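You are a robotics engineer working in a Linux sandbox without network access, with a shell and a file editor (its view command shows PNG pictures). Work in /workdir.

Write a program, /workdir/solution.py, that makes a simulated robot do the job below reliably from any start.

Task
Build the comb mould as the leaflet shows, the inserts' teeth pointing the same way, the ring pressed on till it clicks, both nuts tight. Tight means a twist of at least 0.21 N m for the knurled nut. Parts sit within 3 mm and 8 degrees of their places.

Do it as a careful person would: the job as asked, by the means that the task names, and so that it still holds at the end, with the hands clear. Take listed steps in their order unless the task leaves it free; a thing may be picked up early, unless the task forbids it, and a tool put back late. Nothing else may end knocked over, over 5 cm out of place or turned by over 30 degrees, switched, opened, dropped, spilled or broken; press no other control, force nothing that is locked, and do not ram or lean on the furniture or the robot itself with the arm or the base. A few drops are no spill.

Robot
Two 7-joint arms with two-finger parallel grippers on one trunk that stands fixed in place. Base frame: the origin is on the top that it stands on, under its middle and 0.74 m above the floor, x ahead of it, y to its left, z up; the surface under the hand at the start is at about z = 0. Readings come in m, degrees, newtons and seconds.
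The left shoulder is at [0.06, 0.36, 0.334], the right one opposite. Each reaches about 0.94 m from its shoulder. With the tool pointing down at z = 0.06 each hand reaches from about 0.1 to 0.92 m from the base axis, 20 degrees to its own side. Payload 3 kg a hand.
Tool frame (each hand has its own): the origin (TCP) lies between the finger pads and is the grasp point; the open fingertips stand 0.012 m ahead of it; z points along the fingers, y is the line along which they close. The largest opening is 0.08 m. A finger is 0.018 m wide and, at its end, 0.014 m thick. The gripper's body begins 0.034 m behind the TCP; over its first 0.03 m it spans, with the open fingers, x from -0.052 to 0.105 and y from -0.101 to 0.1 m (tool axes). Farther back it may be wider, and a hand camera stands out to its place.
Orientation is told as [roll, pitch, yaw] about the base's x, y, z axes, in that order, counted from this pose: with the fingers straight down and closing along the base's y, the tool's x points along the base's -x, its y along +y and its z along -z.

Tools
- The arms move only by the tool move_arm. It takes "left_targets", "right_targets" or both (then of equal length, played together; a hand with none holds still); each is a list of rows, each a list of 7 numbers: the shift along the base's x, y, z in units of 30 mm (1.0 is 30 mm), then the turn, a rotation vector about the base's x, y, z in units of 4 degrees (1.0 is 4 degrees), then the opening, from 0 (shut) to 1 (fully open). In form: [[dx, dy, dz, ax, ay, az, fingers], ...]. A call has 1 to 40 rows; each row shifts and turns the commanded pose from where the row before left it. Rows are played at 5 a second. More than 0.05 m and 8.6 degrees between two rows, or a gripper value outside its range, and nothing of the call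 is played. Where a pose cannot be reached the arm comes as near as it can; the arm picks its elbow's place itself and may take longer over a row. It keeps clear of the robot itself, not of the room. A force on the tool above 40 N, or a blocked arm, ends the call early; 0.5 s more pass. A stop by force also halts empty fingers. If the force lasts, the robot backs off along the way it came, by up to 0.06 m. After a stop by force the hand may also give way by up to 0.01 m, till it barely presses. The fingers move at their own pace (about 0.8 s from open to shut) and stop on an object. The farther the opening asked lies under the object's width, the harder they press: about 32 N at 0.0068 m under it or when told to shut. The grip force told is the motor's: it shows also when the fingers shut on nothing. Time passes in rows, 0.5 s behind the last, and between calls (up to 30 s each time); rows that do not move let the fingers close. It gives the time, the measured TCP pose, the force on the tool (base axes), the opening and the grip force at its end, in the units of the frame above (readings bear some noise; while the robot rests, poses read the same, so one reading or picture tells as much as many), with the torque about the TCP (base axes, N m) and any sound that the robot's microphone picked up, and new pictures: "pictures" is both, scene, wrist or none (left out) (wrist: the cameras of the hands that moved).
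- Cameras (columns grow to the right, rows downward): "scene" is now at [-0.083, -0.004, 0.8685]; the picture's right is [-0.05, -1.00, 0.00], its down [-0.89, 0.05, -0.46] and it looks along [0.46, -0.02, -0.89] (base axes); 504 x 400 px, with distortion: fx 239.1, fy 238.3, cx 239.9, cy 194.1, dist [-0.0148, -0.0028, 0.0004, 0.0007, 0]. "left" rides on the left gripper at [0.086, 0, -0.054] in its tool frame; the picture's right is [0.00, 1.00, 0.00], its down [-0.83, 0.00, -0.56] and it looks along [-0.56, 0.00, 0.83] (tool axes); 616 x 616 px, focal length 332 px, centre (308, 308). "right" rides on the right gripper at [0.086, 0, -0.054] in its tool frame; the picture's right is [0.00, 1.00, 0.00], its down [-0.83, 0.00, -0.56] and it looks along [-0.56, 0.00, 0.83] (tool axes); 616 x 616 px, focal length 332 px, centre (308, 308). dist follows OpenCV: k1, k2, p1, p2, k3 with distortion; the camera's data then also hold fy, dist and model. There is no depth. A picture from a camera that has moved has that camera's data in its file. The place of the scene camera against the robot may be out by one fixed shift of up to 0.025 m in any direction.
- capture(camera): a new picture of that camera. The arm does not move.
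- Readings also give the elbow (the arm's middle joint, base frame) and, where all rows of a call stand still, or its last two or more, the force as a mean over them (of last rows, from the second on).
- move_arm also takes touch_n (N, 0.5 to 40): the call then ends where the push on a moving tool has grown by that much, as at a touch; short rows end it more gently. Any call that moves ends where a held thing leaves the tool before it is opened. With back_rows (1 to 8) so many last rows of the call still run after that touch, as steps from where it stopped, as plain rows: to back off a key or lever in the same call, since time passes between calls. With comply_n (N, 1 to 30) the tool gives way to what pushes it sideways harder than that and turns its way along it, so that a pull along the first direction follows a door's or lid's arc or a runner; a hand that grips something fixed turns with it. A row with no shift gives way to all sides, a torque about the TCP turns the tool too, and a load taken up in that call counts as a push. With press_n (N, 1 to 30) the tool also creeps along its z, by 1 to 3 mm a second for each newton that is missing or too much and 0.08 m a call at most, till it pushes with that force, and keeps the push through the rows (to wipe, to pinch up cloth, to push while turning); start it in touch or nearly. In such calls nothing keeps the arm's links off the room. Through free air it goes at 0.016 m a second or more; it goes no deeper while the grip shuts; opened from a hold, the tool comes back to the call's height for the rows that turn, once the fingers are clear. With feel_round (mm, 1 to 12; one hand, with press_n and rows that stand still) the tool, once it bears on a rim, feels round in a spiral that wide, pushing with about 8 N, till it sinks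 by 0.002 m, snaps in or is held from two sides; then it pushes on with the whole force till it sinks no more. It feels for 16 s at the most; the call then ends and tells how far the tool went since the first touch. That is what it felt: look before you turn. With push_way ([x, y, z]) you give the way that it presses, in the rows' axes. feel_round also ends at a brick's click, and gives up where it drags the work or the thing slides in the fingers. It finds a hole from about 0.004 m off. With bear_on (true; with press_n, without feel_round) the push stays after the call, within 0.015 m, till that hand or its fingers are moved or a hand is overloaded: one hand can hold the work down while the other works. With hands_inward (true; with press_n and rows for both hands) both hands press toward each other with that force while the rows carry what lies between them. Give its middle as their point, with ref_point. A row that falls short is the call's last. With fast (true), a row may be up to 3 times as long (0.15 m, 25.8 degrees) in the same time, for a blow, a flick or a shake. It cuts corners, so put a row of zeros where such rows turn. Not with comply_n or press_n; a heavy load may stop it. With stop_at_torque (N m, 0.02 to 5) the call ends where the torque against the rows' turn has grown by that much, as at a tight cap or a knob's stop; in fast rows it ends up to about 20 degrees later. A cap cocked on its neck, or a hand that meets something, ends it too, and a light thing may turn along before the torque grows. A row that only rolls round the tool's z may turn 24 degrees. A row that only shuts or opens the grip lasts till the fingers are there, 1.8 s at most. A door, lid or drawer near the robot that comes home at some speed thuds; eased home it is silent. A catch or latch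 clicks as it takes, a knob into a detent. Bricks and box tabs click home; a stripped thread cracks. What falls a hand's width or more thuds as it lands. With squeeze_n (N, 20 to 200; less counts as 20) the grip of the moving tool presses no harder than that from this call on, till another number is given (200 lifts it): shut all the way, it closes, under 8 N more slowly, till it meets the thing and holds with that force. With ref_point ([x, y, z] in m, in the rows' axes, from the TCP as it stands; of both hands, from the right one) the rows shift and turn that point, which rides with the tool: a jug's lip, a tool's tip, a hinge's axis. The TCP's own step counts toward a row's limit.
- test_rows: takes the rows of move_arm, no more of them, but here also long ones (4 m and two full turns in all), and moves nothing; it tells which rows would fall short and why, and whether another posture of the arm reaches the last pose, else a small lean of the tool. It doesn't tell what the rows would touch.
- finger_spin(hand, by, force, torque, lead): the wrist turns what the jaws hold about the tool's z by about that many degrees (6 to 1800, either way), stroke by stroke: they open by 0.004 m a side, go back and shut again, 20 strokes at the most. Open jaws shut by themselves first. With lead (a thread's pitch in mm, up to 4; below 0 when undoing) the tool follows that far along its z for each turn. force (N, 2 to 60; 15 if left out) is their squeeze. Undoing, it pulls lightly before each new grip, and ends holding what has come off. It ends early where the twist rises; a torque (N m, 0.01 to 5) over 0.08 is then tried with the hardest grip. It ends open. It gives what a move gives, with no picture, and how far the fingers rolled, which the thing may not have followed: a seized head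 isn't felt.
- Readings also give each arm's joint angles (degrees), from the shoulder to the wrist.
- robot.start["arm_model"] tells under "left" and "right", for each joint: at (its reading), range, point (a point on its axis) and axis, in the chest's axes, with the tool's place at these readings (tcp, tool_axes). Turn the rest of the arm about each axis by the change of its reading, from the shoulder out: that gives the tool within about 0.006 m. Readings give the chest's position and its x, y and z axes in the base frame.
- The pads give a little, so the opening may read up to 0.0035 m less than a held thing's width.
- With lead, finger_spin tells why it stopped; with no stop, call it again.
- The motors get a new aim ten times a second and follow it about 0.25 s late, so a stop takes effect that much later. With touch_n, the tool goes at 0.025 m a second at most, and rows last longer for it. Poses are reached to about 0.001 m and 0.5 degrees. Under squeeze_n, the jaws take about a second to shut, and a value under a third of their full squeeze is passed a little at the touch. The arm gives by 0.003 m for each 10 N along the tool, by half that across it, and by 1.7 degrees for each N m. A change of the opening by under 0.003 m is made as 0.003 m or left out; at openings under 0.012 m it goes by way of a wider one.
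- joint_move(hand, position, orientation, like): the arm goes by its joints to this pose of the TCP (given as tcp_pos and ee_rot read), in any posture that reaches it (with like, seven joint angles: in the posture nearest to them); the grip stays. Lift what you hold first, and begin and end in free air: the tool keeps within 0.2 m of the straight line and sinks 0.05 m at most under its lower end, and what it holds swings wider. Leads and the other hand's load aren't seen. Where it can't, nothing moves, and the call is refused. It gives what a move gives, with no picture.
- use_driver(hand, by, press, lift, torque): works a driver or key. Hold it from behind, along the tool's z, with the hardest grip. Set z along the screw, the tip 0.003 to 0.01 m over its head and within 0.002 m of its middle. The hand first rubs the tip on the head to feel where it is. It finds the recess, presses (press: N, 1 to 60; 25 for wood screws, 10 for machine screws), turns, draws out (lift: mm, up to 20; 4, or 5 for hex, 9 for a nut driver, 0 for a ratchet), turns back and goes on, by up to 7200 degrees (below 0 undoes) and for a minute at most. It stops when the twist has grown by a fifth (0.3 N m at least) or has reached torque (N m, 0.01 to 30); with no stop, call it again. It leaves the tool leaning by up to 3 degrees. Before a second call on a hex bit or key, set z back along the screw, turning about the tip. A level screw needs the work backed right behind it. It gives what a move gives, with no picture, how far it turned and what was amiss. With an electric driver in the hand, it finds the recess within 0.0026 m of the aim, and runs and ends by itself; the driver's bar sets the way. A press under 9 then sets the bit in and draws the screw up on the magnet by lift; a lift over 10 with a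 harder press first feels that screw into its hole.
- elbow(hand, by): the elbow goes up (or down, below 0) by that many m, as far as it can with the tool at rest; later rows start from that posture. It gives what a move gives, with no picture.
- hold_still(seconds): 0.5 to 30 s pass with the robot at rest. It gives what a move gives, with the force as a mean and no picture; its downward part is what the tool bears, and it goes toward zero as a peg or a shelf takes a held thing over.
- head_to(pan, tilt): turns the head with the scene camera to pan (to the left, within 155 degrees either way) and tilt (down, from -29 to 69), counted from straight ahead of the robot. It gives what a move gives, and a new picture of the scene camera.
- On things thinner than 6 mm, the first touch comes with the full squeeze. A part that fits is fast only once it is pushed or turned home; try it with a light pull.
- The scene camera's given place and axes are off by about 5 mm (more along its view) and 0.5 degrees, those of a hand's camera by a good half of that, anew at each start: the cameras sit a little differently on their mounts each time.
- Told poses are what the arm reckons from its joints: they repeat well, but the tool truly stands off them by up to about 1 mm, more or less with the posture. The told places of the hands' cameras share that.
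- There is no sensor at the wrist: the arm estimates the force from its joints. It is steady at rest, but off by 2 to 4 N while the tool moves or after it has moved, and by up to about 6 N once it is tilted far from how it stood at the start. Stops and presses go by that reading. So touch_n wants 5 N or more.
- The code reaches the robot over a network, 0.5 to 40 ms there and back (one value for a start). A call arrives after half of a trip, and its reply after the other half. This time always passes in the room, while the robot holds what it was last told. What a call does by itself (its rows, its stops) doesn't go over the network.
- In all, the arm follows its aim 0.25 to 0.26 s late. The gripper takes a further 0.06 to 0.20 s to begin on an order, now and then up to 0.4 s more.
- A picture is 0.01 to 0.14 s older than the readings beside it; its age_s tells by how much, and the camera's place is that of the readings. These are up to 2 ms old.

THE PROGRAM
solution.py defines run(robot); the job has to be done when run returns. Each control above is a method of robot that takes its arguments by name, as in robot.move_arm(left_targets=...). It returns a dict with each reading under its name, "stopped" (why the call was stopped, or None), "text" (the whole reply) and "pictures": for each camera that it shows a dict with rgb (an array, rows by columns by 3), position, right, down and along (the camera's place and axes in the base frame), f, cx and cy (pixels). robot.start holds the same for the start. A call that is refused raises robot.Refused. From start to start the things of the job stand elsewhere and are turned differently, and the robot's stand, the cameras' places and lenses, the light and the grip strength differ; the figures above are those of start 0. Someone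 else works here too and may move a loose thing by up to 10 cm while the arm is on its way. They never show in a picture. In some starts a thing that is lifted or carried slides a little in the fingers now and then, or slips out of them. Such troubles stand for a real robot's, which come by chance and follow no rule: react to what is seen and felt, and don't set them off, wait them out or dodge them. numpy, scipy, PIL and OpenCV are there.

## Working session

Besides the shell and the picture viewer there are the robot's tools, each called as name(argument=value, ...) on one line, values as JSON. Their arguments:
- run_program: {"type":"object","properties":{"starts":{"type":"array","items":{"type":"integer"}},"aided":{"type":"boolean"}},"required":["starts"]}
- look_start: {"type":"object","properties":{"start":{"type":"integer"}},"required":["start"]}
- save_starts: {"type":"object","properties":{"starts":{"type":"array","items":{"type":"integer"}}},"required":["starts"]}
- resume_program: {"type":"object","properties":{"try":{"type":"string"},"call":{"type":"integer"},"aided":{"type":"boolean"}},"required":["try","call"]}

Start 0 reads:
time_s: 0.0
left_tcp_pos: [0.575, 0.2728, 0.3277]
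left_ee_rot: [0.0, 0.1, 0.0]
left_force: [0.0, 0.0, 0.0]
left_ft_torque: [0.0, 0.0, 0.0]
left_opening: 0.0801
left_gripper_force: 0.1
left_joint angles: [4.8, -4.0, 4.8, 123.9, 0.3, 60.1, 9.3]
left_elbow: [0.119, 0.3479, 0.6551]
right_tcp_pos: [0.5024, -0.2731, 0.3492]
right_ee_rot: [0.0, 0.0, 0.0]
right_force: [0.0, 0.0, 0.0]
right_ft_torque: [0.0, 0.0, 0.0]
right_opening: 0.0801
right_gripper_force: 0.0
right_joint angles: [4.8, -17.5, 5.9, 134.9, 2.0, 62.5, 9.5]
right_elbow: [0.0429, -0.3531, 0.6598]
chest position: [-0.0002, 0.0001, 0.3341]
chest axes: [[1.0, 0.0, 0.0], [0.0, 1.0, 0.0], [0.0, 0.0, 1.0]]
head pan, tilt: [-3.0, 62.4]
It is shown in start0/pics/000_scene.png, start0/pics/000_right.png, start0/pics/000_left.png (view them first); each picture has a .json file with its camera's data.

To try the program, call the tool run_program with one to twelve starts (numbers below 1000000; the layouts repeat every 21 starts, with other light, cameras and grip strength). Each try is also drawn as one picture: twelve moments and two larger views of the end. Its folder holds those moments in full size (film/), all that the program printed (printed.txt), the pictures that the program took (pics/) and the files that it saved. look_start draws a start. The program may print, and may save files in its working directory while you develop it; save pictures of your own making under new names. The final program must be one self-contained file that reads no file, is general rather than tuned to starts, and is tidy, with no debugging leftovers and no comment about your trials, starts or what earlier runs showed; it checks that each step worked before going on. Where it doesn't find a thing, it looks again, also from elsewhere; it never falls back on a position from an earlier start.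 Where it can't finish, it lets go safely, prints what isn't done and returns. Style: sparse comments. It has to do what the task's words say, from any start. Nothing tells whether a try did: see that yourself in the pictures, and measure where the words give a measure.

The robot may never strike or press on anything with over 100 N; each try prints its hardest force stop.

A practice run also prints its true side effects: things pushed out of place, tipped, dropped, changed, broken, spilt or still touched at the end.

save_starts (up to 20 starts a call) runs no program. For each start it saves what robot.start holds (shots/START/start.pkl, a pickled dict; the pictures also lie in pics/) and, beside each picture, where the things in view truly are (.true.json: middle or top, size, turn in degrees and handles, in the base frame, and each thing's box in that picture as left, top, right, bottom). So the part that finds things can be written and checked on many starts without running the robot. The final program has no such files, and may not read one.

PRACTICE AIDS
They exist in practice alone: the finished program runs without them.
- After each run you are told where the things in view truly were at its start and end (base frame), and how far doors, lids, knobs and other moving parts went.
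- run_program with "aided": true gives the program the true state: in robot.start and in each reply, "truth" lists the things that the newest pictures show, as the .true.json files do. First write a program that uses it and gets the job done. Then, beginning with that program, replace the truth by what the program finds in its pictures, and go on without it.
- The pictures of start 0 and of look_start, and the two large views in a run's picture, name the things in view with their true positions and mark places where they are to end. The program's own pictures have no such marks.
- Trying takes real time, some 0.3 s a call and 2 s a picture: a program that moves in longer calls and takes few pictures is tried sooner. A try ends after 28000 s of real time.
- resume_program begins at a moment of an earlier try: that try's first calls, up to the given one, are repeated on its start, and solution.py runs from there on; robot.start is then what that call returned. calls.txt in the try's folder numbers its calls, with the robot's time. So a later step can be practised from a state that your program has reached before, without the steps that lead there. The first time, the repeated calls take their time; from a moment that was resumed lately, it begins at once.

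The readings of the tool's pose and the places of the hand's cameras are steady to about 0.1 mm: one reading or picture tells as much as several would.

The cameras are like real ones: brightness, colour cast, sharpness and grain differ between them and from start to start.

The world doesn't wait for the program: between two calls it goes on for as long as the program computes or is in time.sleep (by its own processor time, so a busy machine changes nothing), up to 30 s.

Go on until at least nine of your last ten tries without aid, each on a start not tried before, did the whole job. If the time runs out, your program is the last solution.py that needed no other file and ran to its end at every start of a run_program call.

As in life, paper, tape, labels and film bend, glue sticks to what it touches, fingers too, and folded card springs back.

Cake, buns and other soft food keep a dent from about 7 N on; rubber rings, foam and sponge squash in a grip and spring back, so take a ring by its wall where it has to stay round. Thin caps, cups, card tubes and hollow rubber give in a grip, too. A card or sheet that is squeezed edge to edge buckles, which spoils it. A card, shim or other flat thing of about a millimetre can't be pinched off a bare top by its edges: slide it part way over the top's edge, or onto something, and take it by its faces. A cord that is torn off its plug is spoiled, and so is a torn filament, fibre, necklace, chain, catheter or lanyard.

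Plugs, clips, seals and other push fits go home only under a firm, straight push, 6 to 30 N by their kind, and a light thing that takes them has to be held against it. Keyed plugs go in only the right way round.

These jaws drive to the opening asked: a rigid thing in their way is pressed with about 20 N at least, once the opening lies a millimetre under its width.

```bash
cd /workdir; ls -laR . | head -50; cat start0/pics/*.json; nproc; free -g; python3 -V; pip list 2>/dev/null
```

```text
.:
total 16
drwxr-xr-x  4 agent agent 4096 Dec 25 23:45 .
drwxr-xr-x 22 root  root  4096 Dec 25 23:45 ..
drwxr-xr-x  2 agent agent 4096 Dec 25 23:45 pics
drwxr-xr-x  3 agent agent 4096 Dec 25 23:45 start0

./pics:
total 8
drwxr-xr-x 2 agent agent 4096 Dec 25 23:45 .
drwxr-xr-x 4 agent agent 4096 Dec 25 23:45 ..

./start0:
total 12
drwxr-xr-x 3 agent agent 4096 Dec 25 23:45 .
drwxr-xr-x 4 agent agent 4096 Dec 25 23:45 ..
drwxr-xr-x 2 agent agent 4096 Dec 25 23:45 pics

./start0/pics:
total 1212
drwxr-xr-x 2 agent agent   4096 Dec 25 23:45 .
drwxr-xr-x 3 agent agent   4096 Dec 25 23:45 ..
-rw-r--r-- 1 agent agent    197 Jan  1  1970 000_left.json
-rw-r--r-- 1 agent agent 437578 Jan  1  1970 000_left.png
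-rw-r--r-- 1 agent agent    197 Jan  1  1970 000_right.json
-rw-r--r-- 1 agent agent 449149 Jan  1  1970 000_right.png
-rw-r--r-- 1 agent agent    276 Jan  1  1970 000_scene.json
-rw-r--r-- 1 agent agent 331044 Jan  1  1970 000_scene.png
{"position": [0.4889, 0.2725, 0.3828], "right": [0.0022, 1.0, -0.0006], "down": [0.8273, -0.0015, 0.5617], "along": [0.5617, -0.0017, -0.8273], "f": 332.0, "cx": 308.0, "cy": 308.0, "age_s": 0.019}{"position": [0.4162, -0.2728, 0.4037], "right": [0.0015, 1.0, -0.001], "down": [0.8271, -0.0007, 0.5621], "along": [0.5621, -0.0016, -0.8271], "f": 332.0, "cx": 308.0, "cy": 308.0, "age_s": 0.022}{"position": [-0.083, -0.004, 0.8685], "right": [-0.0517, -0.9987, 0.0], "down": [-0.885, 0.0458, -0.4634], "along": [0.4627, -0.024, -0.8862], "f": 239.1, "cx": 239.9, "cy": 194.1, "fy": 238.3, "dist": [-0.0148, -0.0028, 0.0004, 0.0007, 0], "model": "radial", "age_s": 0.018}2
               total        used        free      shared  buff/cache   available
Mem:               3           0           3           0           0           3
Swap:              0           0           0
Python 3.13.15
```

View /workdir/start0/pics/000_scene.png

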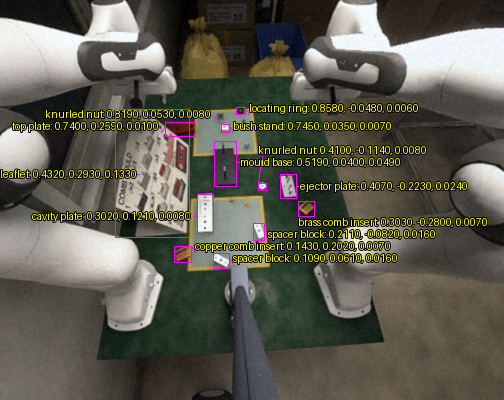

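View /workdir/start0/pics/000_right.png

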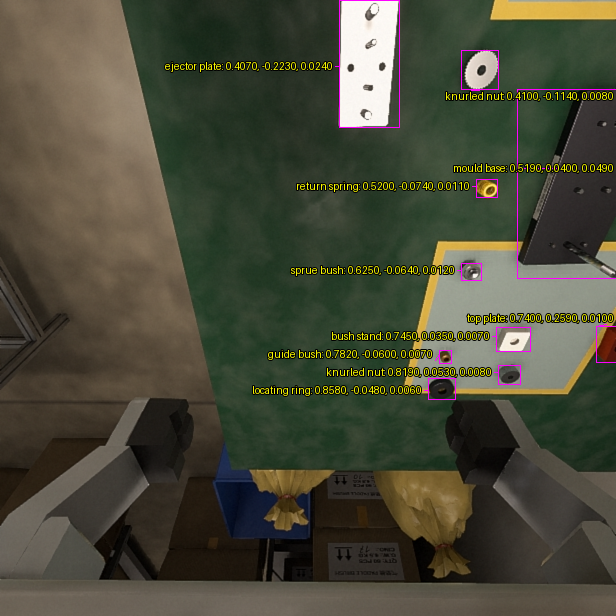

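View /workdir/start0/pics/000_left.png

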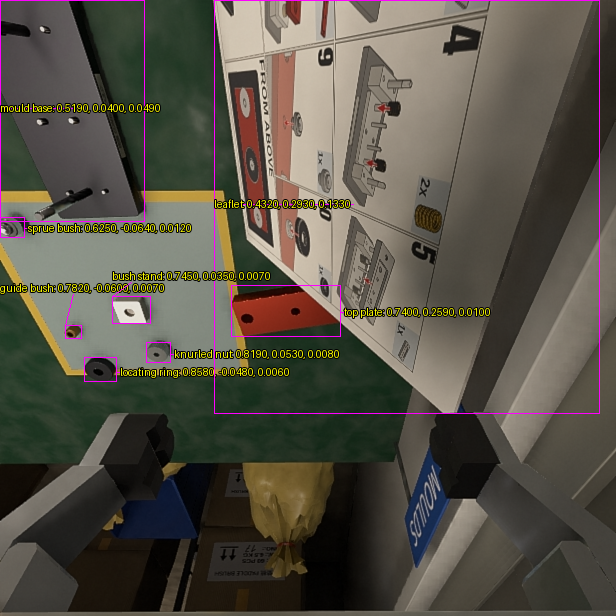

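save_starts(starts=[0,1,2,3,4,5,6,7,8,9,10,11,12,13,14,15,16,17,18,19])

```text
shots/0: start.pkl, pics/000_scene.true.json, pics/000_right.true.json, pics/000_left.true.json
shots/1: start.pkl, pics/000_scene.true.json, pics/000_right.true.json, pics/000_left.true.json
shots/2: start.pkl, pics/000_scene.true.json, pics/000_right.true.json, pics/000_left.true.json
shots/3: start.pkl, pics/000_scene.true.json, pics/000_right.true.json, pics/000_left.true.json
shots/4: start.pkl, pics/000_scene.true.json, pics/000_right.true.json, pics/000_left.true.json
shots/5: start.pkl, pics/000_scene.true.json, pics/000_right.true.json, pics/000_left.true.json
shots/6: start.pkl, pics/000_scene.true.json, pics/000_right.true.json, pics/000_left.true.json
shots/7: start.pkl, pics/000_scene.true.json, pics/000_right.true.json, pics/000_left.true.json
shots/8: start.pkl, pics/000_scene.true.json, pics/000_right.true.json, pics/000_left.true.json
shots/9: start.pkl, pics/000_scene.true.json, pics/000_right.true.json, pics/000_left.true.json
shots/10: start.pkl, pics/000_scene.true.json, pics/000_right.true.json, pics/000_left.true.json
shots/11: start.pkl, pics/000_scene.true.json, pics/000_right.true.json, pics/000_left.true.json
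shots/12: start.pkl, pics/000_scene.true.json, pics/000_right.true.json, pics/000_left.true.json
shots/13: start.pkl, pics/000_scene.true.json, pics/000_right.true.json, pics/000_left.true.json
shots/14: start.pkl, pics/000_scene.true.json, pics/000_right.true.json, pics/000_left.true.json
shots/15: start.pkl, pics/000_scene.true.json, pics/000_right.true.json, pics/000_left.true.json
shots/16: start.pkl, pics/000_scene.true.json, pics/000_right.true.json, pics/000_left.true.json
shots/17: start.pkl, pics/000_scene.true.json, pics/000_right.true.json, pics/000_left.true.json
shots/18: start.pkl, pics/000_scene.true.json, pics/000_right.true.json, pics/000_left.true.json
shots/19: start.pkl, pics/000_scene.true.json, pics/000_right.true.json, pics/000_left.true.json
```

```bash
cd /workdir; ls shots shots/0 shots/0/pics; cat shots/0/pics/*scene.true.json; python3 -c "
import numpy, scipy, cv2, PIL; print(numpy.__version__, scipy.__version__, cv2.__version__, PIL.__version__)
import pickle
s=pickle.load(open('shots/0/start.pkl','rb'))
for k,v in s.items():
    if k=='pictures': print({c:list(p.keys()) for c,p in v.items()})
    else: print(k,v)
"; which gcc g++ cc; python3 -c "import matplotlib" ; python3 -c "import torch"; python3 -c "import sklearn"; python3 -c "import numba"
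```

```text
shots:
0
1
10
11
12
13
14
15
16
17
18
19
2
3
4
5
6
7
8
9

shots/0:
pics
start.pkl

shots/0/pics:
000_left.json
000_left.png
000_left.true.json
000_right.json
000_right.png
000_right.true.json
000_scene.json
000_scene.png
000_scene.true.json
{"time_s": 0.0, "things": [{"name": "mould base", "centre": [0.519, 0.04, 0.049], "size": [0.19, 0.09, 0.097], "yaw": -178.0, "tilt": 0, "foot_top_z": [0.0, 0.097], "box": [214, 141, 236, 186]}, {"name": "ejector plate", "centre": [0.407, -0.223, 0.024], "size": [0.1, 0.05, 0.048], "yaw": -178.0, "tilt": 0, "foot_top_z": [0.0, 0.048], "box": [280, 174, 296, 198]}, {"name": "spacer block", "centre": [0.211, -0.082, 0.016], "size": [0.024, 0.056, 0.032], "yaw": -74.0, "tilt": 0, "foot_top_z": [0.0, 0.032], "box": [253, 223, 264, 240]}, {"name": "return spring", "centre": [0.52, -0.074, 0.011], "size": [0.016, 0.016, 0.022], "yaw": 135.0, "tilt": 0, "foot_top_z": [0.0, 0.022]}, {"name": "spacer block", "centre": [0.109, 0.061, 0.016], "size": [0.024, 0.056, 0.032], "yaw": 150.0, "tilt": 0, "foot_top_z": [0.0, 0.032], "box": [213, 253, 229, 268]}, {"name": "cavity plate", "centre": [0.302, 0.121, 0.008], "size": [0.16, 0.056, 0.016], "yaw": -180.0, "tilt": 0, "foot_top_z": [0.0, 0.016], "box": [197, 194, 213, 233]}, {"name": "brass comb insert", "centre": [0.303, -0.28, 0.007], "size": [0.05, 0.038, 0.014], "yaw": -52.0, "tilt": 0, "foot_top_z": [0.0, 0.014], "box": [298, 201, 314, 216]}, {"name": "copper comb insert", "centre": [0.143, 0.202, 0.007], "size": [0.05, 0.038, 0.014], "yaw": -67.0, "tilt": 0, "foot_top_z": [0.0, 0.014], "box": [174, 246, 191, 262]}, {"name": "guide bush", "centre": [0.782, -0.06, 0.007], "size": [0.016, 0.016, 0.014], "yaw": 174.0, "tilt": 0, "foot_top_z": [0.0, 0.014]}, {"name": "top plate", "centre":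 [0.74, 0.259, 0.01], "size": [0.16, 0.056, 0.02], "yaw": 100.0, "tilt": 0, "foot_top_z": [0.0, 0.02], "box": [165, 122, 195, 136]}, {"name": "sprue bush", "centre": [0.625, -0.064, 0.012], "size": [0.022, 0.022, 0.023], "yaw": 4.0, "tilt": 0, "foot_top_z": [0.0, 0.023]}, {"name": "locating ring", "centre": [0.858, -0.048, 0.006], "size": [0.042, 0.042, 0.012], "yaw": 21.0, "tilt": 0, "foot_top_z": [0.0, 0.012], "box": [236, 107, 245, 114]}, {"name": "knurled nut", "centre": [0.819, 0.053, 0.008], "size": [0.03, 0.03, 0.016], "yaw": 150.0, "tilt": 0, "foot_top_z": [0.0, 0.016], "box": [217, 113, 223, 119]}, {"name": "knurled nut", "centre": [0.41, -0.114, 0.008], "size": [0.03, 0.03, 0.016], "yaw": -156.0, "tilt": 0, "foot_top_z": [0.0, 0.016], "box": [258, 183, 266, 190]}, {"name": "leaflet", "centre": [0.432, 0.293, 0.133], "size": [0.42, 0.193, 0.265], "yaw": 1.0, "tilt": 0, "foot_top_z": [0.0, 0.265], "box": [115, 109, 189, 237]}, {"name": "bush stand", "centre": [0.745, 0.035, 0.007], "size": [0.036, 0.036, 0.014], "yaw": 0.0, "tilt": 0, "foot_top_z": [0.0, 0.014], "box": [221, 124, 229, 132]}]}2.3.5 1.16.1 4.12.0 12.3.0
stopped None
text time_s: 0.0
left_tcp_pos: [0.575, 0.2728, 0.3277]
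left_ee_rot: [0.0, 0.1, 0.0]
left_force: [0.0, 0.0, 0.0]
left_ft_torque: [0.0, 0.0, 0.0]
left_opening: 0.0801
left_gripper_force: 0.1
left_joint angles: [4.8, -4.0, 4.8, 123.9, 0.3, 60.1, 9.3]
left_elbow: [0.119, 0.3479, 0.6551]
right_tcp_pos: [0.5024, -0.2731, 0.3492]
right_ee_rot: [0.0, 0.0, 0.0]
right_force: [0.0, 0.0, 0.0]
right_ft_torque: [0.0, 0.0, 0.0]
right_opening: 0.0801
right_gripper_force: 0.0
right_joint angles: [4.8, -17.5, 5.9, 134.9, 2.0, 62.5, 9.5]
right_elbow: [0.0429, -0.3531, 0.6598]
chest position: [-0.0002, 0.0001, 0.3341]
chest axes: [[1.0, 0.0, 0.0], [0.0, 1.0, 0.0], [0.0, 0.0, 1.0]]
head pan, tilt: [-3.0, 62.4]
time_s 0.0
left_tcp_pos [0.575, 0.2728, 0.3277]
left_ee_rot [0.0, 0.1, 0.0]
left_force [0.0, 0.0, 0.0]
left_ft_torque [0.0, 0.0, 0.0]
left_opening 0.0801
left_gripper_force 0.1
left_joint angles [4.8, -4.0, 4.8, 123.9, 0.3, 60.1, 9.3]
left_elbow [0.119, 0.3479, 0.6551]
right_tcp_pos [0.5024, -0.2731, 0.3492]
right_ee_rot [0.0, 0.0, 0.0]
right_force [0.0, 0.0, 0.0]
right_ft_torque [0.0, 0.0, 0.0]
right_opening 0.0801
right_gripper_force 0.0
right_joint angles [4.8, -17.5, 5.9, 134.9, 2.0, 62.5, 9.5]
right_elbow [0.0429, -0.3531, 0.6598]
chest position [-0.0002, 0.0001, 0.3341]
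chest axes [[1.0, 0.0, 0.0], [0.0, 1.0, 0.0], [0.0, 0.0, 1.0]]
head pan, tilt [-3.0, 62.4]
{'scene': ['position', 'right', 'down', 'along', 'f', 'cx', 'cy', 'fy', 'dist', 'model', 'age_s', 'rgb'], 'right': ['position', 'right', 'down', 'along', 'f', 'cx', 'cy', 'age_s', 'rgb'], 'left': ['position', 'right', 'down', 'along', 'f', 'cx', 'cy', 'age_s', 'rgb']}
arm_model {'left': {'at': [4.76, -3.95, 4.79, 123.88, 0.34, 60.12, 9.33], 'range': [[-164.0, 164.0], [-99.0, 99.0], [-164.0, 164.0], [6.0, 174.0], [-164.0, 164.0], [-33.0, 179.0], [-209.0, 119.0]], 'point': [[0.06, 0.36, 0.0], [0.06, 0.36, 0.0], [0.0383, 0.3618, 0.3153], [0.1194, 0.3481, 0.321], [0.4883, 0.2868, 0.2008], [0.4883, 0.2868, 0.2008], [0.5751, 0.2726, 0.0937]], 'axis': [[0.0, 0.0, -1.0], [0.083, 0.9965, 0.0], [0.0687, -0.0057, -0.9976], [0.1657, 0.9862, 0.0058], [-0.8551, 0.1408, 0.499], [0.1628, 0.9867, 0.0006], [0.0009, -0.0007, 1.0]], 'slides': [False, False, False, False, False, False, False], 'tcp': [0.575, 0.2727, -0.0063], 'tool_axes': [[-1.0, 0.0007, 0.0009], [0.0007, 1.0, 0.0007], [-0.0009, 0.0007, -1.0]]}, 'right': {'at': [4.82, -17.49, 5.88, 134.88, 1.99, 62.54, 9.52], 'range': [[-164.0, 164.0], [-99.0, 99.0], [-164.0, 164.0], [6.0, 174.0], [-164.0, 164.0], [-33.0, 179.0], [-209.0, 119.0]], 'point': [[0.06, -0.36, 0.0], [0.06, -0.36, 0.0], [-0.0346, -0.368, 0.3014], [0.0427, -0.353, 0.3261], [0.4157, -0.2875, 0.2221], [0.4157, -0.2875, 0.2221], [0.5025, -0.273, 0.1151]], 'axis': [[0.0, 0.0, 1.0], [-0.0841, 0.9965, 0.0], [-0.2995, -0.0253, 0.9538], [-0.181, 0.983, -0.0308], [0.8751, 0.1467, -0.4612], [-0.1654, 0.9862, 0.0], [-0.0002, -0.0001, -1.0]], 'slides': [False, False, False, False, False, False, False], 'tcp': [0.5025, -0.273, 0.0151], 'tool_axes': [[-1.0, 0.0, 0.0002], [0.0, 1.0, -0.0001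], [-0.0002, -0.0001, -1.0]]}}which: no gcc in (/usr/local/sbin:/usr/local/bin:/usr/sbin:/usr/bin:/sbin:/bin)
which: no g++ in (/usr/local/sbin:/usr/local/bin:/usr/sbin:/usr/bin:/sbin:/bin)
which: no cc in (/usr/local/sbin:/usr/local/bin:/usr/sbin:/usr/bin:/sbin:/bin)
Traceback (most recent call last):
  File "<string>", line 1, in <module>
    import matplotlib
ModuleNotFoundError: No module named 'matplotlib'
Traceback (most recent call last):
  File "<string>", line 1, in <module>
    import torch
ModuleNotFoundError: No module named 'torch'
Traceback (most recent call last):
  File "<string>", line 1, in <module>
    import sklearn
ModuleNotFoundError: No module named 'sklearn'
Traceback (most recent call last):
  File "<string>", line 1, in <module>
    import numba
ModuleNotFoundError: No module named 'numba'
```

save_starts(starts=[20,21,22,23])

```text
shots/20: start.pkl, pics/000_scene.true.json, pics/000_right.true.json, pics/000_left.true.json
shots/21: start.pkl, pics/000_scene.true.json, pics/000_right.true.json, pics/000_left.true.json
shots/22: start.pkl, pics/000_scene.true.json, pics/000_right.true.json, pics/000_left.true.json
shots/23: start.pkl, pics/000_scene.true.json, pics/000_right.true.json, pics/000_left.true.json
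```

```bash
cd /workdir; mkdir -p tools v; cat > tools/layouts.py <<'E'
import json,glob,pickle
import numpy as np
from PIL import Image
for s in range(20):
    th={}
    for c in ['scene','left','right']:
        for t in json.load(open(f'shots/{s}/pics/000_{c}.true.json'))['things']:
            th[(t['name'],tuple(t['centre']))]=t
    st=pickle.load(open(f'shots/{s}/start.pkl','rb'))
    if s<4:
        print('---',s,st['left_tcp_pos'],st['right_tcp_pos'],st['head pan, tilt'])
        for k in sorted(th): t=th[k]; print('  ',t['name'],t['centre'],t['size'],t['yaw'],t['tilt'])
    else:
        b=[t for t in th.values() if t['name']=='mould base'][0]; l=[t for t in th.values() if t['name']=='leaflet']
        print(s,len(th),b['centre'],b['yaw'],[(x['centre'],x['yaw']) for x in l],st['left_tcp_pos'],st['right_tcp_pos'])
ims=[Image.open(f'shots/{s}/pics/000_scene.png').crop((90,50,420,370)) for s in range(20)]
W=Image.new('RGB',(330*5,320*4))
for i,im in enumerate(ims): W.paste(im,(330*(i%5),320*(i//5)))
W.save('v/all.png')
E
python3 tools/layouts.py
```

```text
--- 0 [0.575, 0.2728, 0.3277] [0.5024, -0.2731, 0.3492] [-3.0, 62.4]
   brass comb insert [0.303, -0.28, 0.007] [0.05, 0.038, 0.014] -52.0 0
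   bush stand [0.745, 0.035, 0.007] [0.036, 0.036, 0.014] 0.0 0
   cavity plate [0.302, 0.121, 0.008] [0.16, 0.056, 0.016] -180.0 0
   copper comb insert [0.143, 0.202, 0.007] [0.05, 0.038, 0.014] -67.0 0
   ejector plate [0.407, -0.223, 0.024] [0.1, 0.05, 0.048] -178.0 0
   guide bush [0.782, -0.06, 0.007] [0.016, 0.016, 0.014] 174.0 0
   knurled nut [0.41, -0.114, 0.008] [0.03, 0.03, 0.016] -156.0 0
   knurled nut [0.819, 0.053, 0.008] [0.03, 0.03, 0.016] 150.0 0
   leaflet [0.432, 0.293, 0.133] [0.42, 0.193, 0.265] 1.0 0
   locating ring [0.858, -0.048, 0.006] [0.042, 0.042, 0.012] 21.0 0
   mould base [0.519, 0.04, 0.049] [0.19, 0.09, 0.097] -178.0 0
   return spring [0.52, -0.074, 0.011] [0.016, 0.016, 0.022] 135.0 0
   spacer block [0.109, 0.061, 0.016] [0.024, 0.056, 0.032] 150.0 0
   spacer block [0.211, -0.082, 0.016] [0.024, 0.056, 0.032] -74.0 0
   sprue bush [0.625, -0.064, 0.012] [0.022, 0.022, 0.023] 4.0 0
   top plate [0.74, 0.259, 0.01] [0.16, 0.056, 0.02] 100.0 0
--- 1 [0.5214, 0.2508, 0.3811] [0.6593, -0.2342, 0.3124] [-1.2, 57.9]
   brass comb insert [0.506, -0.211, 0.007] [0.05, 0.038, 0.014] -122.0 0
   cavity plate [0.315, 0.012, 0.008] [0.16, 0.056, 0.016] -14.0 0
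   copper comb insert [0.249, -0.131, 0.007] [0.05, 0.038, 0.014] 174.0 0
   ejector plate [0.197, -0.231, 0.024] [0.1, 0.05, 0.048] -110.0 0
   guide bush [0.477, 0.194, 0.007] [0.016, 0.016, 0.014] 87.0 0
   guide bush [0.635, 0.118, 0.007] [0.016, 0.016, 0.014] 82.0 0
   knurled nut [0.712, 0.037, 0.008] [0.03, 0.03, 0.016] -25.0 0
   knurled nut [0.753, -0.073, 0.008] [0.03, 0.03, 0.016] 35.0 0
   locating ring [0.841, 0.099, 0.006] [0.042, 0.042, 0.012] 152.0 0
   mould base [0.493, 0.016, 0.049] [0.19, 0.09, 0.097] -91.0 0
   return spring [0.603, -0.048, 0.011] [0.016, 0.016, 0.022] -18.0 0
   return spring [0.625, 0.069, 0.011] [0.016, 0.016, 0.022] -111.0 0
   spacer block [0.171, 0.084, 0.016] [0.024, 0.056, 0.032] 0.0 0
   spacer block [0.381, -0.09, 0.016] [0.024, 0.056, 0.032] -105.0 0
   sprue bush [0.85, 0.003, 0.012] [0.022, 0.022, 0.023] -11.0 0
   top plate [0.815, 0.302, 0.01] [0.16, 0.056, 0.02] 39.0 0
--- 2 [0.4754, 0.474, 0.3308] [0.543, -0.0581, 0.3518] [14.5, 59.2]
   brass comb insert [0.346, 0.44, 0.007] [0.05, 0.038, 0.014] -96.0 0
   bush stand [0.435, -0.095, 0.007] [0.036, 0.036, 0.014] -90.0 0
   cavity plate [0.494, 0.402, 0.008] [0.16, 0.056, 0.016] -9.0 0
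   copper comb insert [0.256, 0.312, 0.007] [0.05, 0.038, 0.014] -116.0 0
   ejector plate [0.314, 0.197, 0.024] [0.1, 0.05, 0.048] -41.0 0
   guide bush [0.407, -0.001, 0.007] [0.016, 0.016, 0.014] -64.0 0
   guide bush [0.484, -0.058, 0.007] [0.016, 0.016, 0.014] -1.0 0
   knurled nut [0.266, -0.001, 0.008] [0.03, 0.03, 0.016] 113.0 0
   knurled nut [0.322, 0.07, 0.008] [0.03, 0.03, 0.016] 107.0 0
   locating ring [0.485, 0.02, 0.006] [0.042, 0.042, 0.012] -104.0 0
   mould base [0.446, 0.169, 0.049] [0.19, 0.09, 0.097] -90.0 0
   return spring [0.372, 0.382, 0.011] [0.016, 0.016, 0.022] 40.0 0
   return spring [0.565, 0.211, 0.011] [0.016, 0.016, 0.022] -44.0 0
   spacer block [0.507, 0.309, 0.016] [0.024, 0.056, 0.032] 66.0 0
   sprue bush [0.437, -0.258, 0.012] [0.022, 0.022, 0.023] 13.0 0
   top plate [0.566, -0.132, 0.01] [0.16, 0.056, 0.02] 95.0 0
--- 3 [0.4968, 0.2137, 0.3562] [0.5173, -0.3272, 0.3635] [6.7, 62.6]
   brass comb insert [0.449, -0.153, 0.007] [0.05, 0.038, 0.014] -93.0 0
   cavity plate [0.273, 0.141, 0.008] [0.16, 0.056, 0.016] 12.0 0
   copper comb insert [0.075, 0.088, 0.007] [0.05, 0.038, 0.014] -17.0 0
   ejector plate [0.159, -0.091, 0.024] [0.1, 0.05, 0.048] 94.0 0
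   guide bush [0.445, -0.085, 0.007] [0.016, 0.016, 0.014] -85.0 0
   guide bush [0.784, -0.044, 0.007] [0.016, 0.016, 0.014] -95.0 0
   knurled nut [0.673, -0.134, 0.008] [0.03, 0.03, 0.016] -27.0 0
   knurled nut [0.678, 0.118, 0.008] [0.03, 0.03, 0.016] -162.0 0
   locating ring [0.84, -0.179, 0.006] [0.042, 0.042, 0.012] 73.0 0
   mould base [0.525, 0.013, 0.049] [0.19, 0.09, 0.097] 172.0 0
   return spring [0.285, -0.218, 0.011] [0.016, 0.016, 0.022] -163.0 0
   return spring [0.518, -0.092, 0.011] [0.016, 0.016, 0.022] 45.0 0
   spacer block [0.328, 0.01, 0.016] [0.024, 0.056, 0.032] -122.0 0
   spacer block [0.499, 0.145, 0.016] [0.024, 0.056, 0.032] 108.0 0
   sprue bush [0.389, 0.004, 0.012] [0.022, 0.022, 0.023] -15.0 0
   top plate [0.798, 0.279, 0.01] [0.16, 0.056, 0.02] 136.0 0
4 16 [0.708, -0.175, 0.049] 145.0 [([0.459, 0.32, 0.133], -3.0)] [0.5036, 0.2577, 0.3125] [0.5416, -0.3047, 0.2814]
5 16 [0.442, 0.053, 0.049] -8.0 [] [0.6063, 0.3082, 0.3813] [0.5356, -0.1906, 0.2934]
6 15 [0.362, 0.047, 0.049] 130.0 [([0.602, -0.074, 0.133], -133.0)] [0.4743, 0.2364, 0.3702] [0.5465, -0.1779, 0.336]
7 15 [0.513, 0.077, 0.049] 154.0 [([0.503, 0.301, 0.133], -2.0)] [0.5189, 0.2407, 0.3301] [0.5517, -0.2563, 0.2824]
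8 16 [0.541, 0.04, 0.049] -10.0 [] [0.5684, 0.2344, 0.3718] [0.5128, -0.2228, 0.3277]
9 16 [0.621, 0.052, 0.049] -83.0 [] [0.5146, 0.2576, 0.2883] [0.5255, -0.2067, 0.2825]
10 16 [0.302, 0.137, 0.049] -43.0 [] [0.4882, 0.2783, 0.3126] [0.5765, -0.0864, 0.3205]
11 16 [0.51, 0.053, 0.049] 5.0 [([0.437, 0.333, 0.133], 0.0)] [0.5107, 0.3264, 0.3431] [0.5888, -0.1674, 0.3193]
12 16 [0.332, 0.164, 0.049] -172.0 [([0.734, 0.236, 0.133], -90.0)] [0.5037, 0.3189, 0.3203] [0.6798, -0.0443, 0.2826]
13 16 [0.37, -0.068, 0.049] 48.0 [] [0.6679, 0.171, 0.2769] [0.4644, -0.3125, 0.2922]
14 16 [0.44, 0.056, 0.049] 6.0 [([0.394, 0.321, 0.133], 1.0)] [0.5969, 0.2634, 0.2793] [0.5848, -0.2049, 0.3057]
15 15 [0.448, 0.185, 0.049] -87.0 [([0.71, 0.309, 0.133], -87.0)] [0.4886, 0.4703, 0.298] [0.665, -0.0411, 0.3584]
16 15 [0.286, 0.079, 0.049] -47.0 [([0.611, -0.074, 0.133], -134.0)] [0.5899, 0.2523, 0.2877] [0.6026, -0.1423, 0.3324]
17 16 [0.317, -0.024, 0.049] -87.0 [] [0.5965, 0.2699, 0.3461] [0.5604, -0.214, 0.3439]
18 16 [0.532, 0.03, 0.049] -5.0 [] [0.4864, 0.2717, 0.2866] [0.6132, -0.2697, 0.3185]
19 16 [0.561, 0.023, 0.049] -1.0 [([0.441, 0.332, 0.133], 1.0)] [0.5768, 0.1716, 0.3219] [0.6389, -0.2682, 0.3372]
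```

View /workdir/v/all.png

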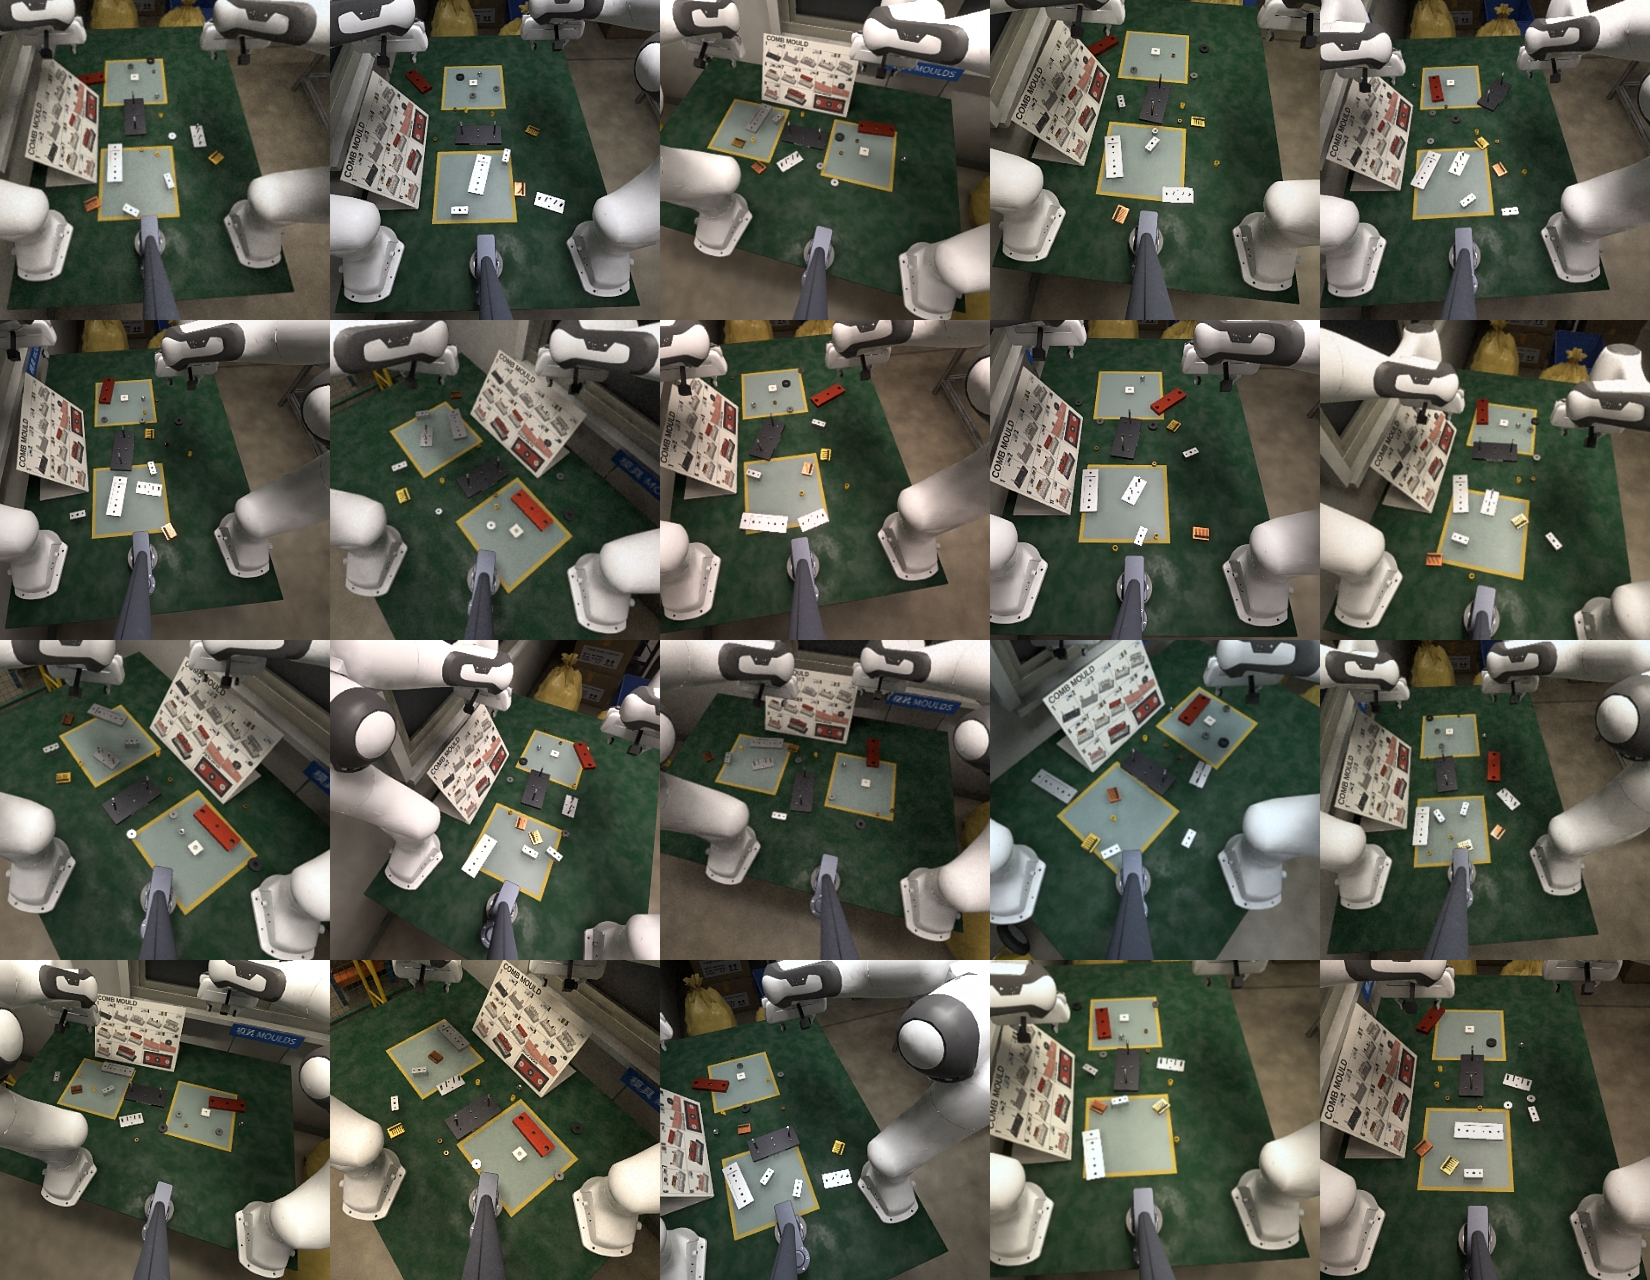

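```bash
cd /workdir; cat > tools/base.py <<'E'
import numpy as np, cv2, pickle
from scipy.spatial.transform import Rotation as Rot
R0=np.diag([-1.,1.,-1.])
def rpy2R(r): return Rot.from_euler('xyz',r,degrees=True).as_matrix()@R0
def R2rpy(R): return Rot.from_matrix(R@R0).as_euler('xyz',degrees=True)
CAMP=np.array([0.086,0,-0.054]); CAMR=np.array([[0,1,0],[-.8271,0,-.562],[-.562,0,.8271]]).T
class B:
    def __init__(s,robot):
        s.r=robot; s.last=robot.start
        s.p={h:np.array(robot.start[h+'_tcp_pos']) for h in('left','right')}
        s.R={h:rpy2R(robot.start[h+'_ee_rot']) for h in('left','right')}
        s.g={h:1.0 for h in('left','right')}
    def rows(s,h,p,R,g=None,step=0.04,ang=8):
        g=s.g[h] if g is None else g
        d=np.array(p)-s.p[h]; w=Rot.from_matrix(R@s.R[h].T).as_rotvec(degrees=True)
        n=int(max(1,np.ceil(np.linalg.norm(d)/step),np.ceil(np.linalg.norm(w)/ang)))
        return [list(map(float,[*(d/n/0.03),*(w/n/4),g]))]*n
    def go(s,h,p,R=None,g=None,step=0.04,ang=8,**k):
        R=s.R[h] if R is None else R
        rows=s.rows(h,p,R,g,step,ang)
        for i in range(0,len(rows),40):
            o=s.r.move_arm(**{h+'_targets':rows[i:i+40]},**k)
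        s.last=o
        if g is not None: s.g[h]=g
        s.p[h]=np.array(p,float); s.R[h]=R
        if o['stopped'] or np.linalg.norm(np.array(o[h+'_tcp_pos'])-p)>0.003:
            print('!!',o['text'][:600]); s.p[h]=np.array(o[h+'_tcp_pos']); s.R[h]=rpy2R(o[h+'_ee_rot'])
        return o
    def look(s,h,target,dist,R,**k):
        c=np.array(target)-dist*(R@CAMR[:,2]); 
        return s.go(h,c-R@CAMP,R,pictures='wrist',**k)
E
cat tools/base.py > solution.py; cat >> solution.py <<'E'
def run(robot):
    b=B(robot)
    print(robot.start.get('truth'))
    R=rpy2R([0,-25,3])
    c=np.array([0.68,0.309,0.133])
    o=b.look('left',c,0.33,R); print(o['text'])
    for dy in (0.13,0,-0.13):
        for dz in (0.06,-0.04):
            o=b.look('left',c+[dz*0.45-dy*0.05,dy,dz+0.01],0.2,R)
    print(o.keys())
E
```

```text
(no output)
```

run_program(starts=[15], aided=true)

```text
start 15: the program ran to its end; ended at 10 s after 7 calls; force stops 0; side effects: none; picture: runs/003_start15/film.png
truly, at the start (base frame, m): mould base middle [0.448, 0.185, 0.049], turned -87.0 degrees; ejector plate middle [0.306, 0.209, 0.024], turned 120.0 degrees; spacer block middle [0.415, 0.358, 0.016], turned -133.0 degrees; return spring middle [0.408, 0.429, 0.011], turned -86.0 degrees; spacer block middle [0.412, 0.621, 0.016], turned -70.0 degrees; return spring middle [0.46, 0.532, 0.011], turned -158.0 degrees; cavity plate middle [0.552, 0.365, 0.008], turned -88.0 degrees; copper comb insert middle [0.383, 0.509, 0.007], turned 119.0 degrees; top plate middle [0.506, -0.18, 0.01], turned 97.0 degrees; sprue bush middle [0.423, -0.25, 0.012], turned 77.0 degrees; locating ring middle [0.31, 0.068, 0.006], turned 166.0 degrees; knurled nut middle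 [0.392, 0.016, 0.008], turned -17.0 degrees; knurled nut middle [0.359, -0.165, 0.008], turned 34.0 degrees; leaflet middle [0.71, 0.309, 0.133], turned -87.0 degrees; bush stand middle [0.435, -0.095, 0.007], turned -90.0 degrees
truly, at the end (base frame, m): mould base middle [0.448, 0.185, 0.049], turned -87.0 degrees; ejector plate middle [0.306, 0.209, 0.024], turned 120.0 degrees; spacer block middle [0.415, 0.358, 0.016], turned -133.0 degrees; spacer block middle [0.412, 0.621, 0.016], turned -70.0 degrees; cavity plate middle [0.552, 0.365, 0.008], turned -88.0 degrees; copper comb insert middle [0.383, 0.509, 0.007], turned 119.0 degrees; top plate middle [0.506, -0.18, 0.01], turned 97.0 degrees; sprue bush middle [0.423, -0.25, 0.012], turned 77.0 degrees; locating ring middle [0.31, 0.068, 0.006], turned 166.0 degrees; knurled nut middle [0.392, 0.016, 0.008], turned -17.0 degrees; knurled nut middle [0.359, -0.165, 0.008], turned 34.0 degrees; leaflet middle [0.71, 0.309, 0.133], turned -87.0 degrees; bush stand middle [0.435, -0.095, 0.007], turned -90.0 degrees
oot_top_z': [0.0, 0.022]}, {'name': 'cavity plate', 'centre': [0.552, 0.365, 0.008], 'size': [0.16, 0.056, 0.016], 'yaw': -88.0, 'tilt': 0, 'foot_top_z': [0.0, 0.016]}, {'name': 'copper comb insert', 'centre': [0.383, 0.509, 0.007], 'size': [0.05, 0.038, 0.014], 'yaw': 119.0, 'tilt': 0, 'foot_top_z': [0.0, 0.014]}, {'name': 'top plate', 'centre': [0.506, -0.18, 0.01], 'size': [0.16, 0.056, 0.02], 'yaw': 97.0, 'tilt': 0, 'foot_top_z': [0.0, 0.02]}, {'name': 'sprue bush', 'centre': [0.423, -0.25, 0.012], 'size': [0.022, 0.022, 0.023], 'yaw': 77.0, 'tilt': 0, 'foot_top_z': [0.0, 0.023]}, {'name': 'locating ring', 'centre': [0.31, 0.068, 0.006], 'size': [0.042, 0.042, 0.012], 'yaw': 166.0, 'tilt':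 0, 'foot_top_z': [0.0, 0.012]}, {'name': 'knurled nut', 'centre': [0.392, 0.016, 0.008], 'size': [0.03, 0.03, 0.016], 'yaw': -17.0, 'tilt': 0, 'foot_top_z': [0.0, 0.016]}, {'name': 'knurled nut', 'centre': [0.359, -0.165, 0.008], 'size': [0.03, 0.03, 0.016], 'yaw': 34.0, 'tilt': 0, 'foot_top_z': [0.0, 0.016]}, {'name': 'leaflet', 'centre': [0.71, 0.309, 0.133], 'size': [0.42, 0.193, 0.265], 'yaw': -87.0, 'tilt': 0, 'foot_top_z': [0.0, 0.265]}, {'name': 'bush stand', 'centre': [0.435, -0.095, 0.007], 'size': [0.036, 0.036, 0.014], 'yaw': -90.0, 'tilt': 0, 'foot_top_z': [0.0, 0.014]}]
time_s: 1.6
left_tcp_pos: [0.4969, 0.2987, 0.2897]
left_ee_rot: [0.0, -25.3, 3.3]
left_force: [1.6, 0.0, -1.5]
left_ft_torque: [0.02, 0.24, 0.05]
left_opening: 0.08
left_gripper_force: 0.1
left_joint angles: [-7.4, -25.1, 17.8, 159.4, 4.7, 20.0, 9.8]
left_elbow: [0.0009, 0.3271, 0.653]
right_tcp_pos: [0.665, -0.0411, 0.3582]
right_ee_rot: [0.0, 0.1, 0.0]
right_force: [0.1, 0.0, -0.1]
right_ft_torque: [-0.02, 0.01, 0.0]
right_opening: 0.08
right_gripper_force: 0.1
right_joint angles: [24.0, 24.1, 4.8, 81.5, -2.0, 74.5, 28.9]
right_elbow: [0.2441, -0.271, 0.589]
left joints allow a turn about the tool's z of: [270.0, -150.0]
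chest position: [0.0001, -0.0001, 0.334]
chest axes: [[1.0, 0.0, 0.0], [0.0, 1.0, 0.0], [0.0, 0.0, 1.0]]
head pan, tilt: [16.8, 59.3]
dict_keys(['stopped', 'text', 'time_s', 'left_tcp_pos', 'left_ee_rot', 'left_force', 'left_ft_torque', 'left_opening', 'left_gripper_force', 'left_joint angles', 'left_elbow', 'right_tcp_pos', 'right_ee_rot', 'right_force', 'right_ft_torque', 'right_opening', 'right_gripper_force', 'right_joint angles', 'right_elbow', "left joints allow a turn about the tool's z of", 'chest position', 'chest axes', 'head pan, tilt', 'truth', 'pictures'])
```

```bash
cd /workdir; ls -R runs | head -60; cat runs/003_start15/calls.txt | cut -c1-200; python3 -c "
from PIL import Image
import glob
f=sorted(glob.glob('runs/003_start15/pics/*left.png')); print(f)
Image.open(f[1]).rotate(180).resize((1232,1232),Image.LANCZOS).save('v/a.png')
"
```

```text
runs:
003_start15

runs/003_start15:
calls.txt
film
film.png
pics
printed.txt
solution.py

runs/003_start15/film:
00_0s.png
01_0s.png
02_0s.png
03_6s.png
04_6s.png
05_6s.png
06_6s.png
07_6s.png
08_6s.png
09_10s.png
10_10s.png
11_10s.png

runs/003_start15/pics:
000_left.json
000_left.png
000_right.json
000_right.png
000_scene.json
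000_scene.png
001_left.json
001_left.png
002_left.json
002_left.png
003_left.json
003_left.png
004_left.json
004_left.png
006_left.json
006_left.png
007_left.json
007_left.png
008_left.json
008_left.png
1 1.6 s move_arm
2 3.1 s move_arm
3 4.3 s move_arm
4 5.8 s move_arm
5 7.0 s move_arm
6 8.5 s move_arm
7 9.7 s move_arm
['runs/003_start15/pics/000_left.png', 'runs/003_start15/pics/001_left.png', 'runs/003_start15/pics/002_left.png', 'runs/003_start15/pics/003_left.png', 'runs/003_start15/pics/004_left.png', 'runs/003_start15/pics/006_left.png', 'runs/003_start15/pics/007_left.png', 'runs/003_start15/pics/008_left.png']
```

View /workdir/v/a.png

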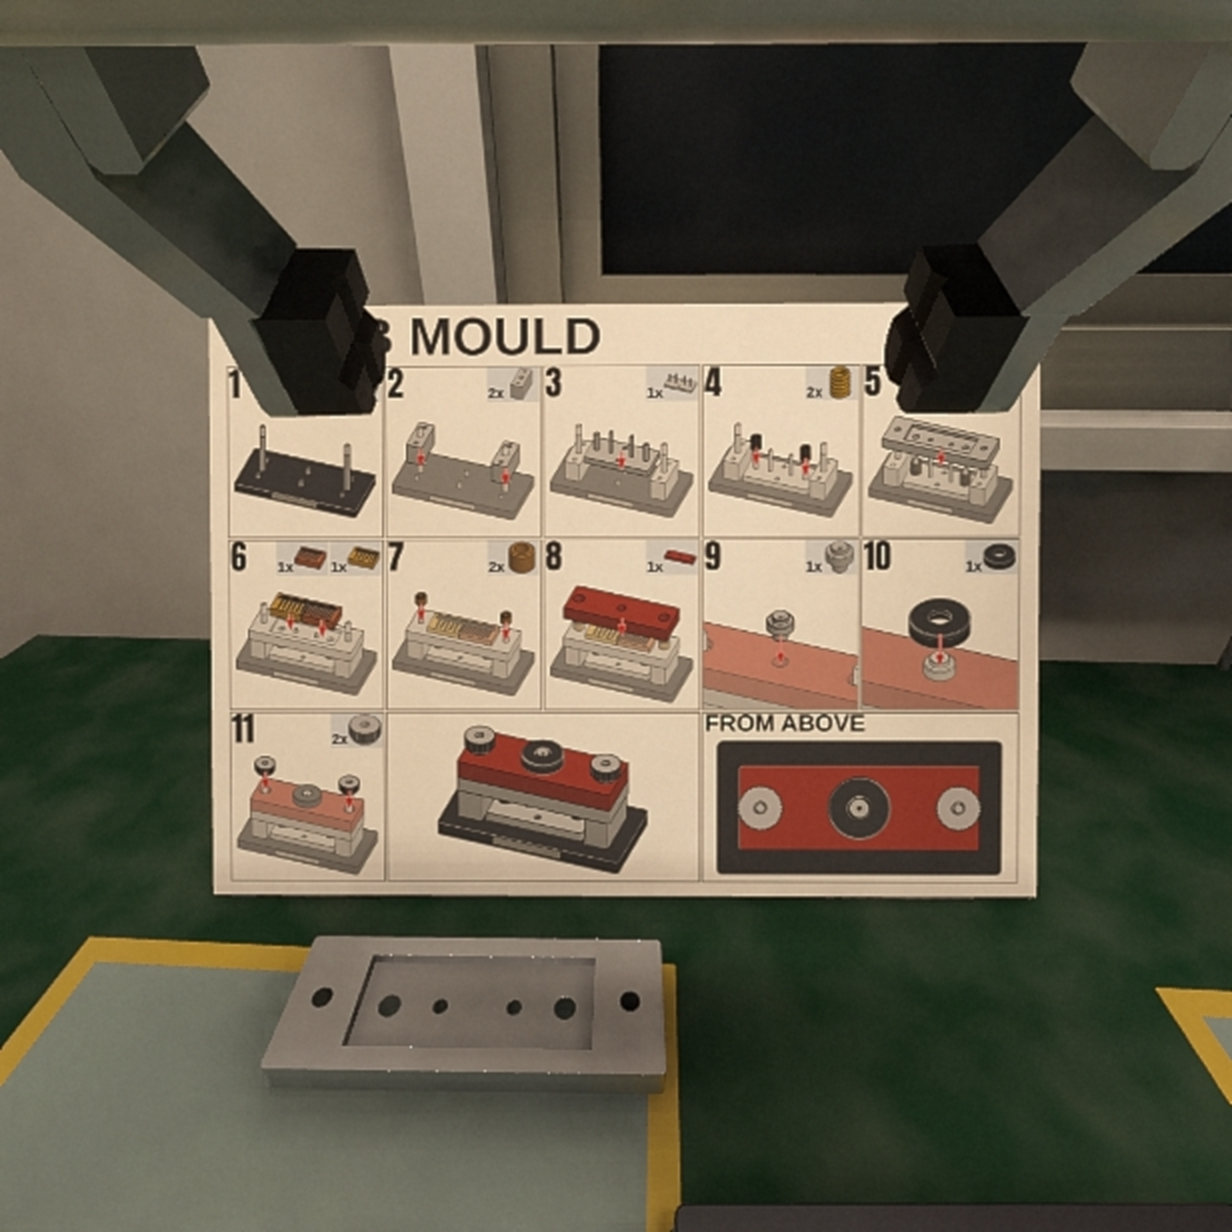

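```bash
cd /workdir; python3 -c "
from PIL import Image
import glob
f=sorted(glob.glob('runs/003_start15/pics/*left.png'))
W=Image.new('RGB',(616*3,400*2))
for i,k in enumerate([2,4,6,3,5,7]):
    W.paste(Image.open(f[k]).rotate(180).crop((0,130,616,530)),(616*(i%3),400*(i//3)))
W.save('v/a.png')
"
```

```text
(no output)
```

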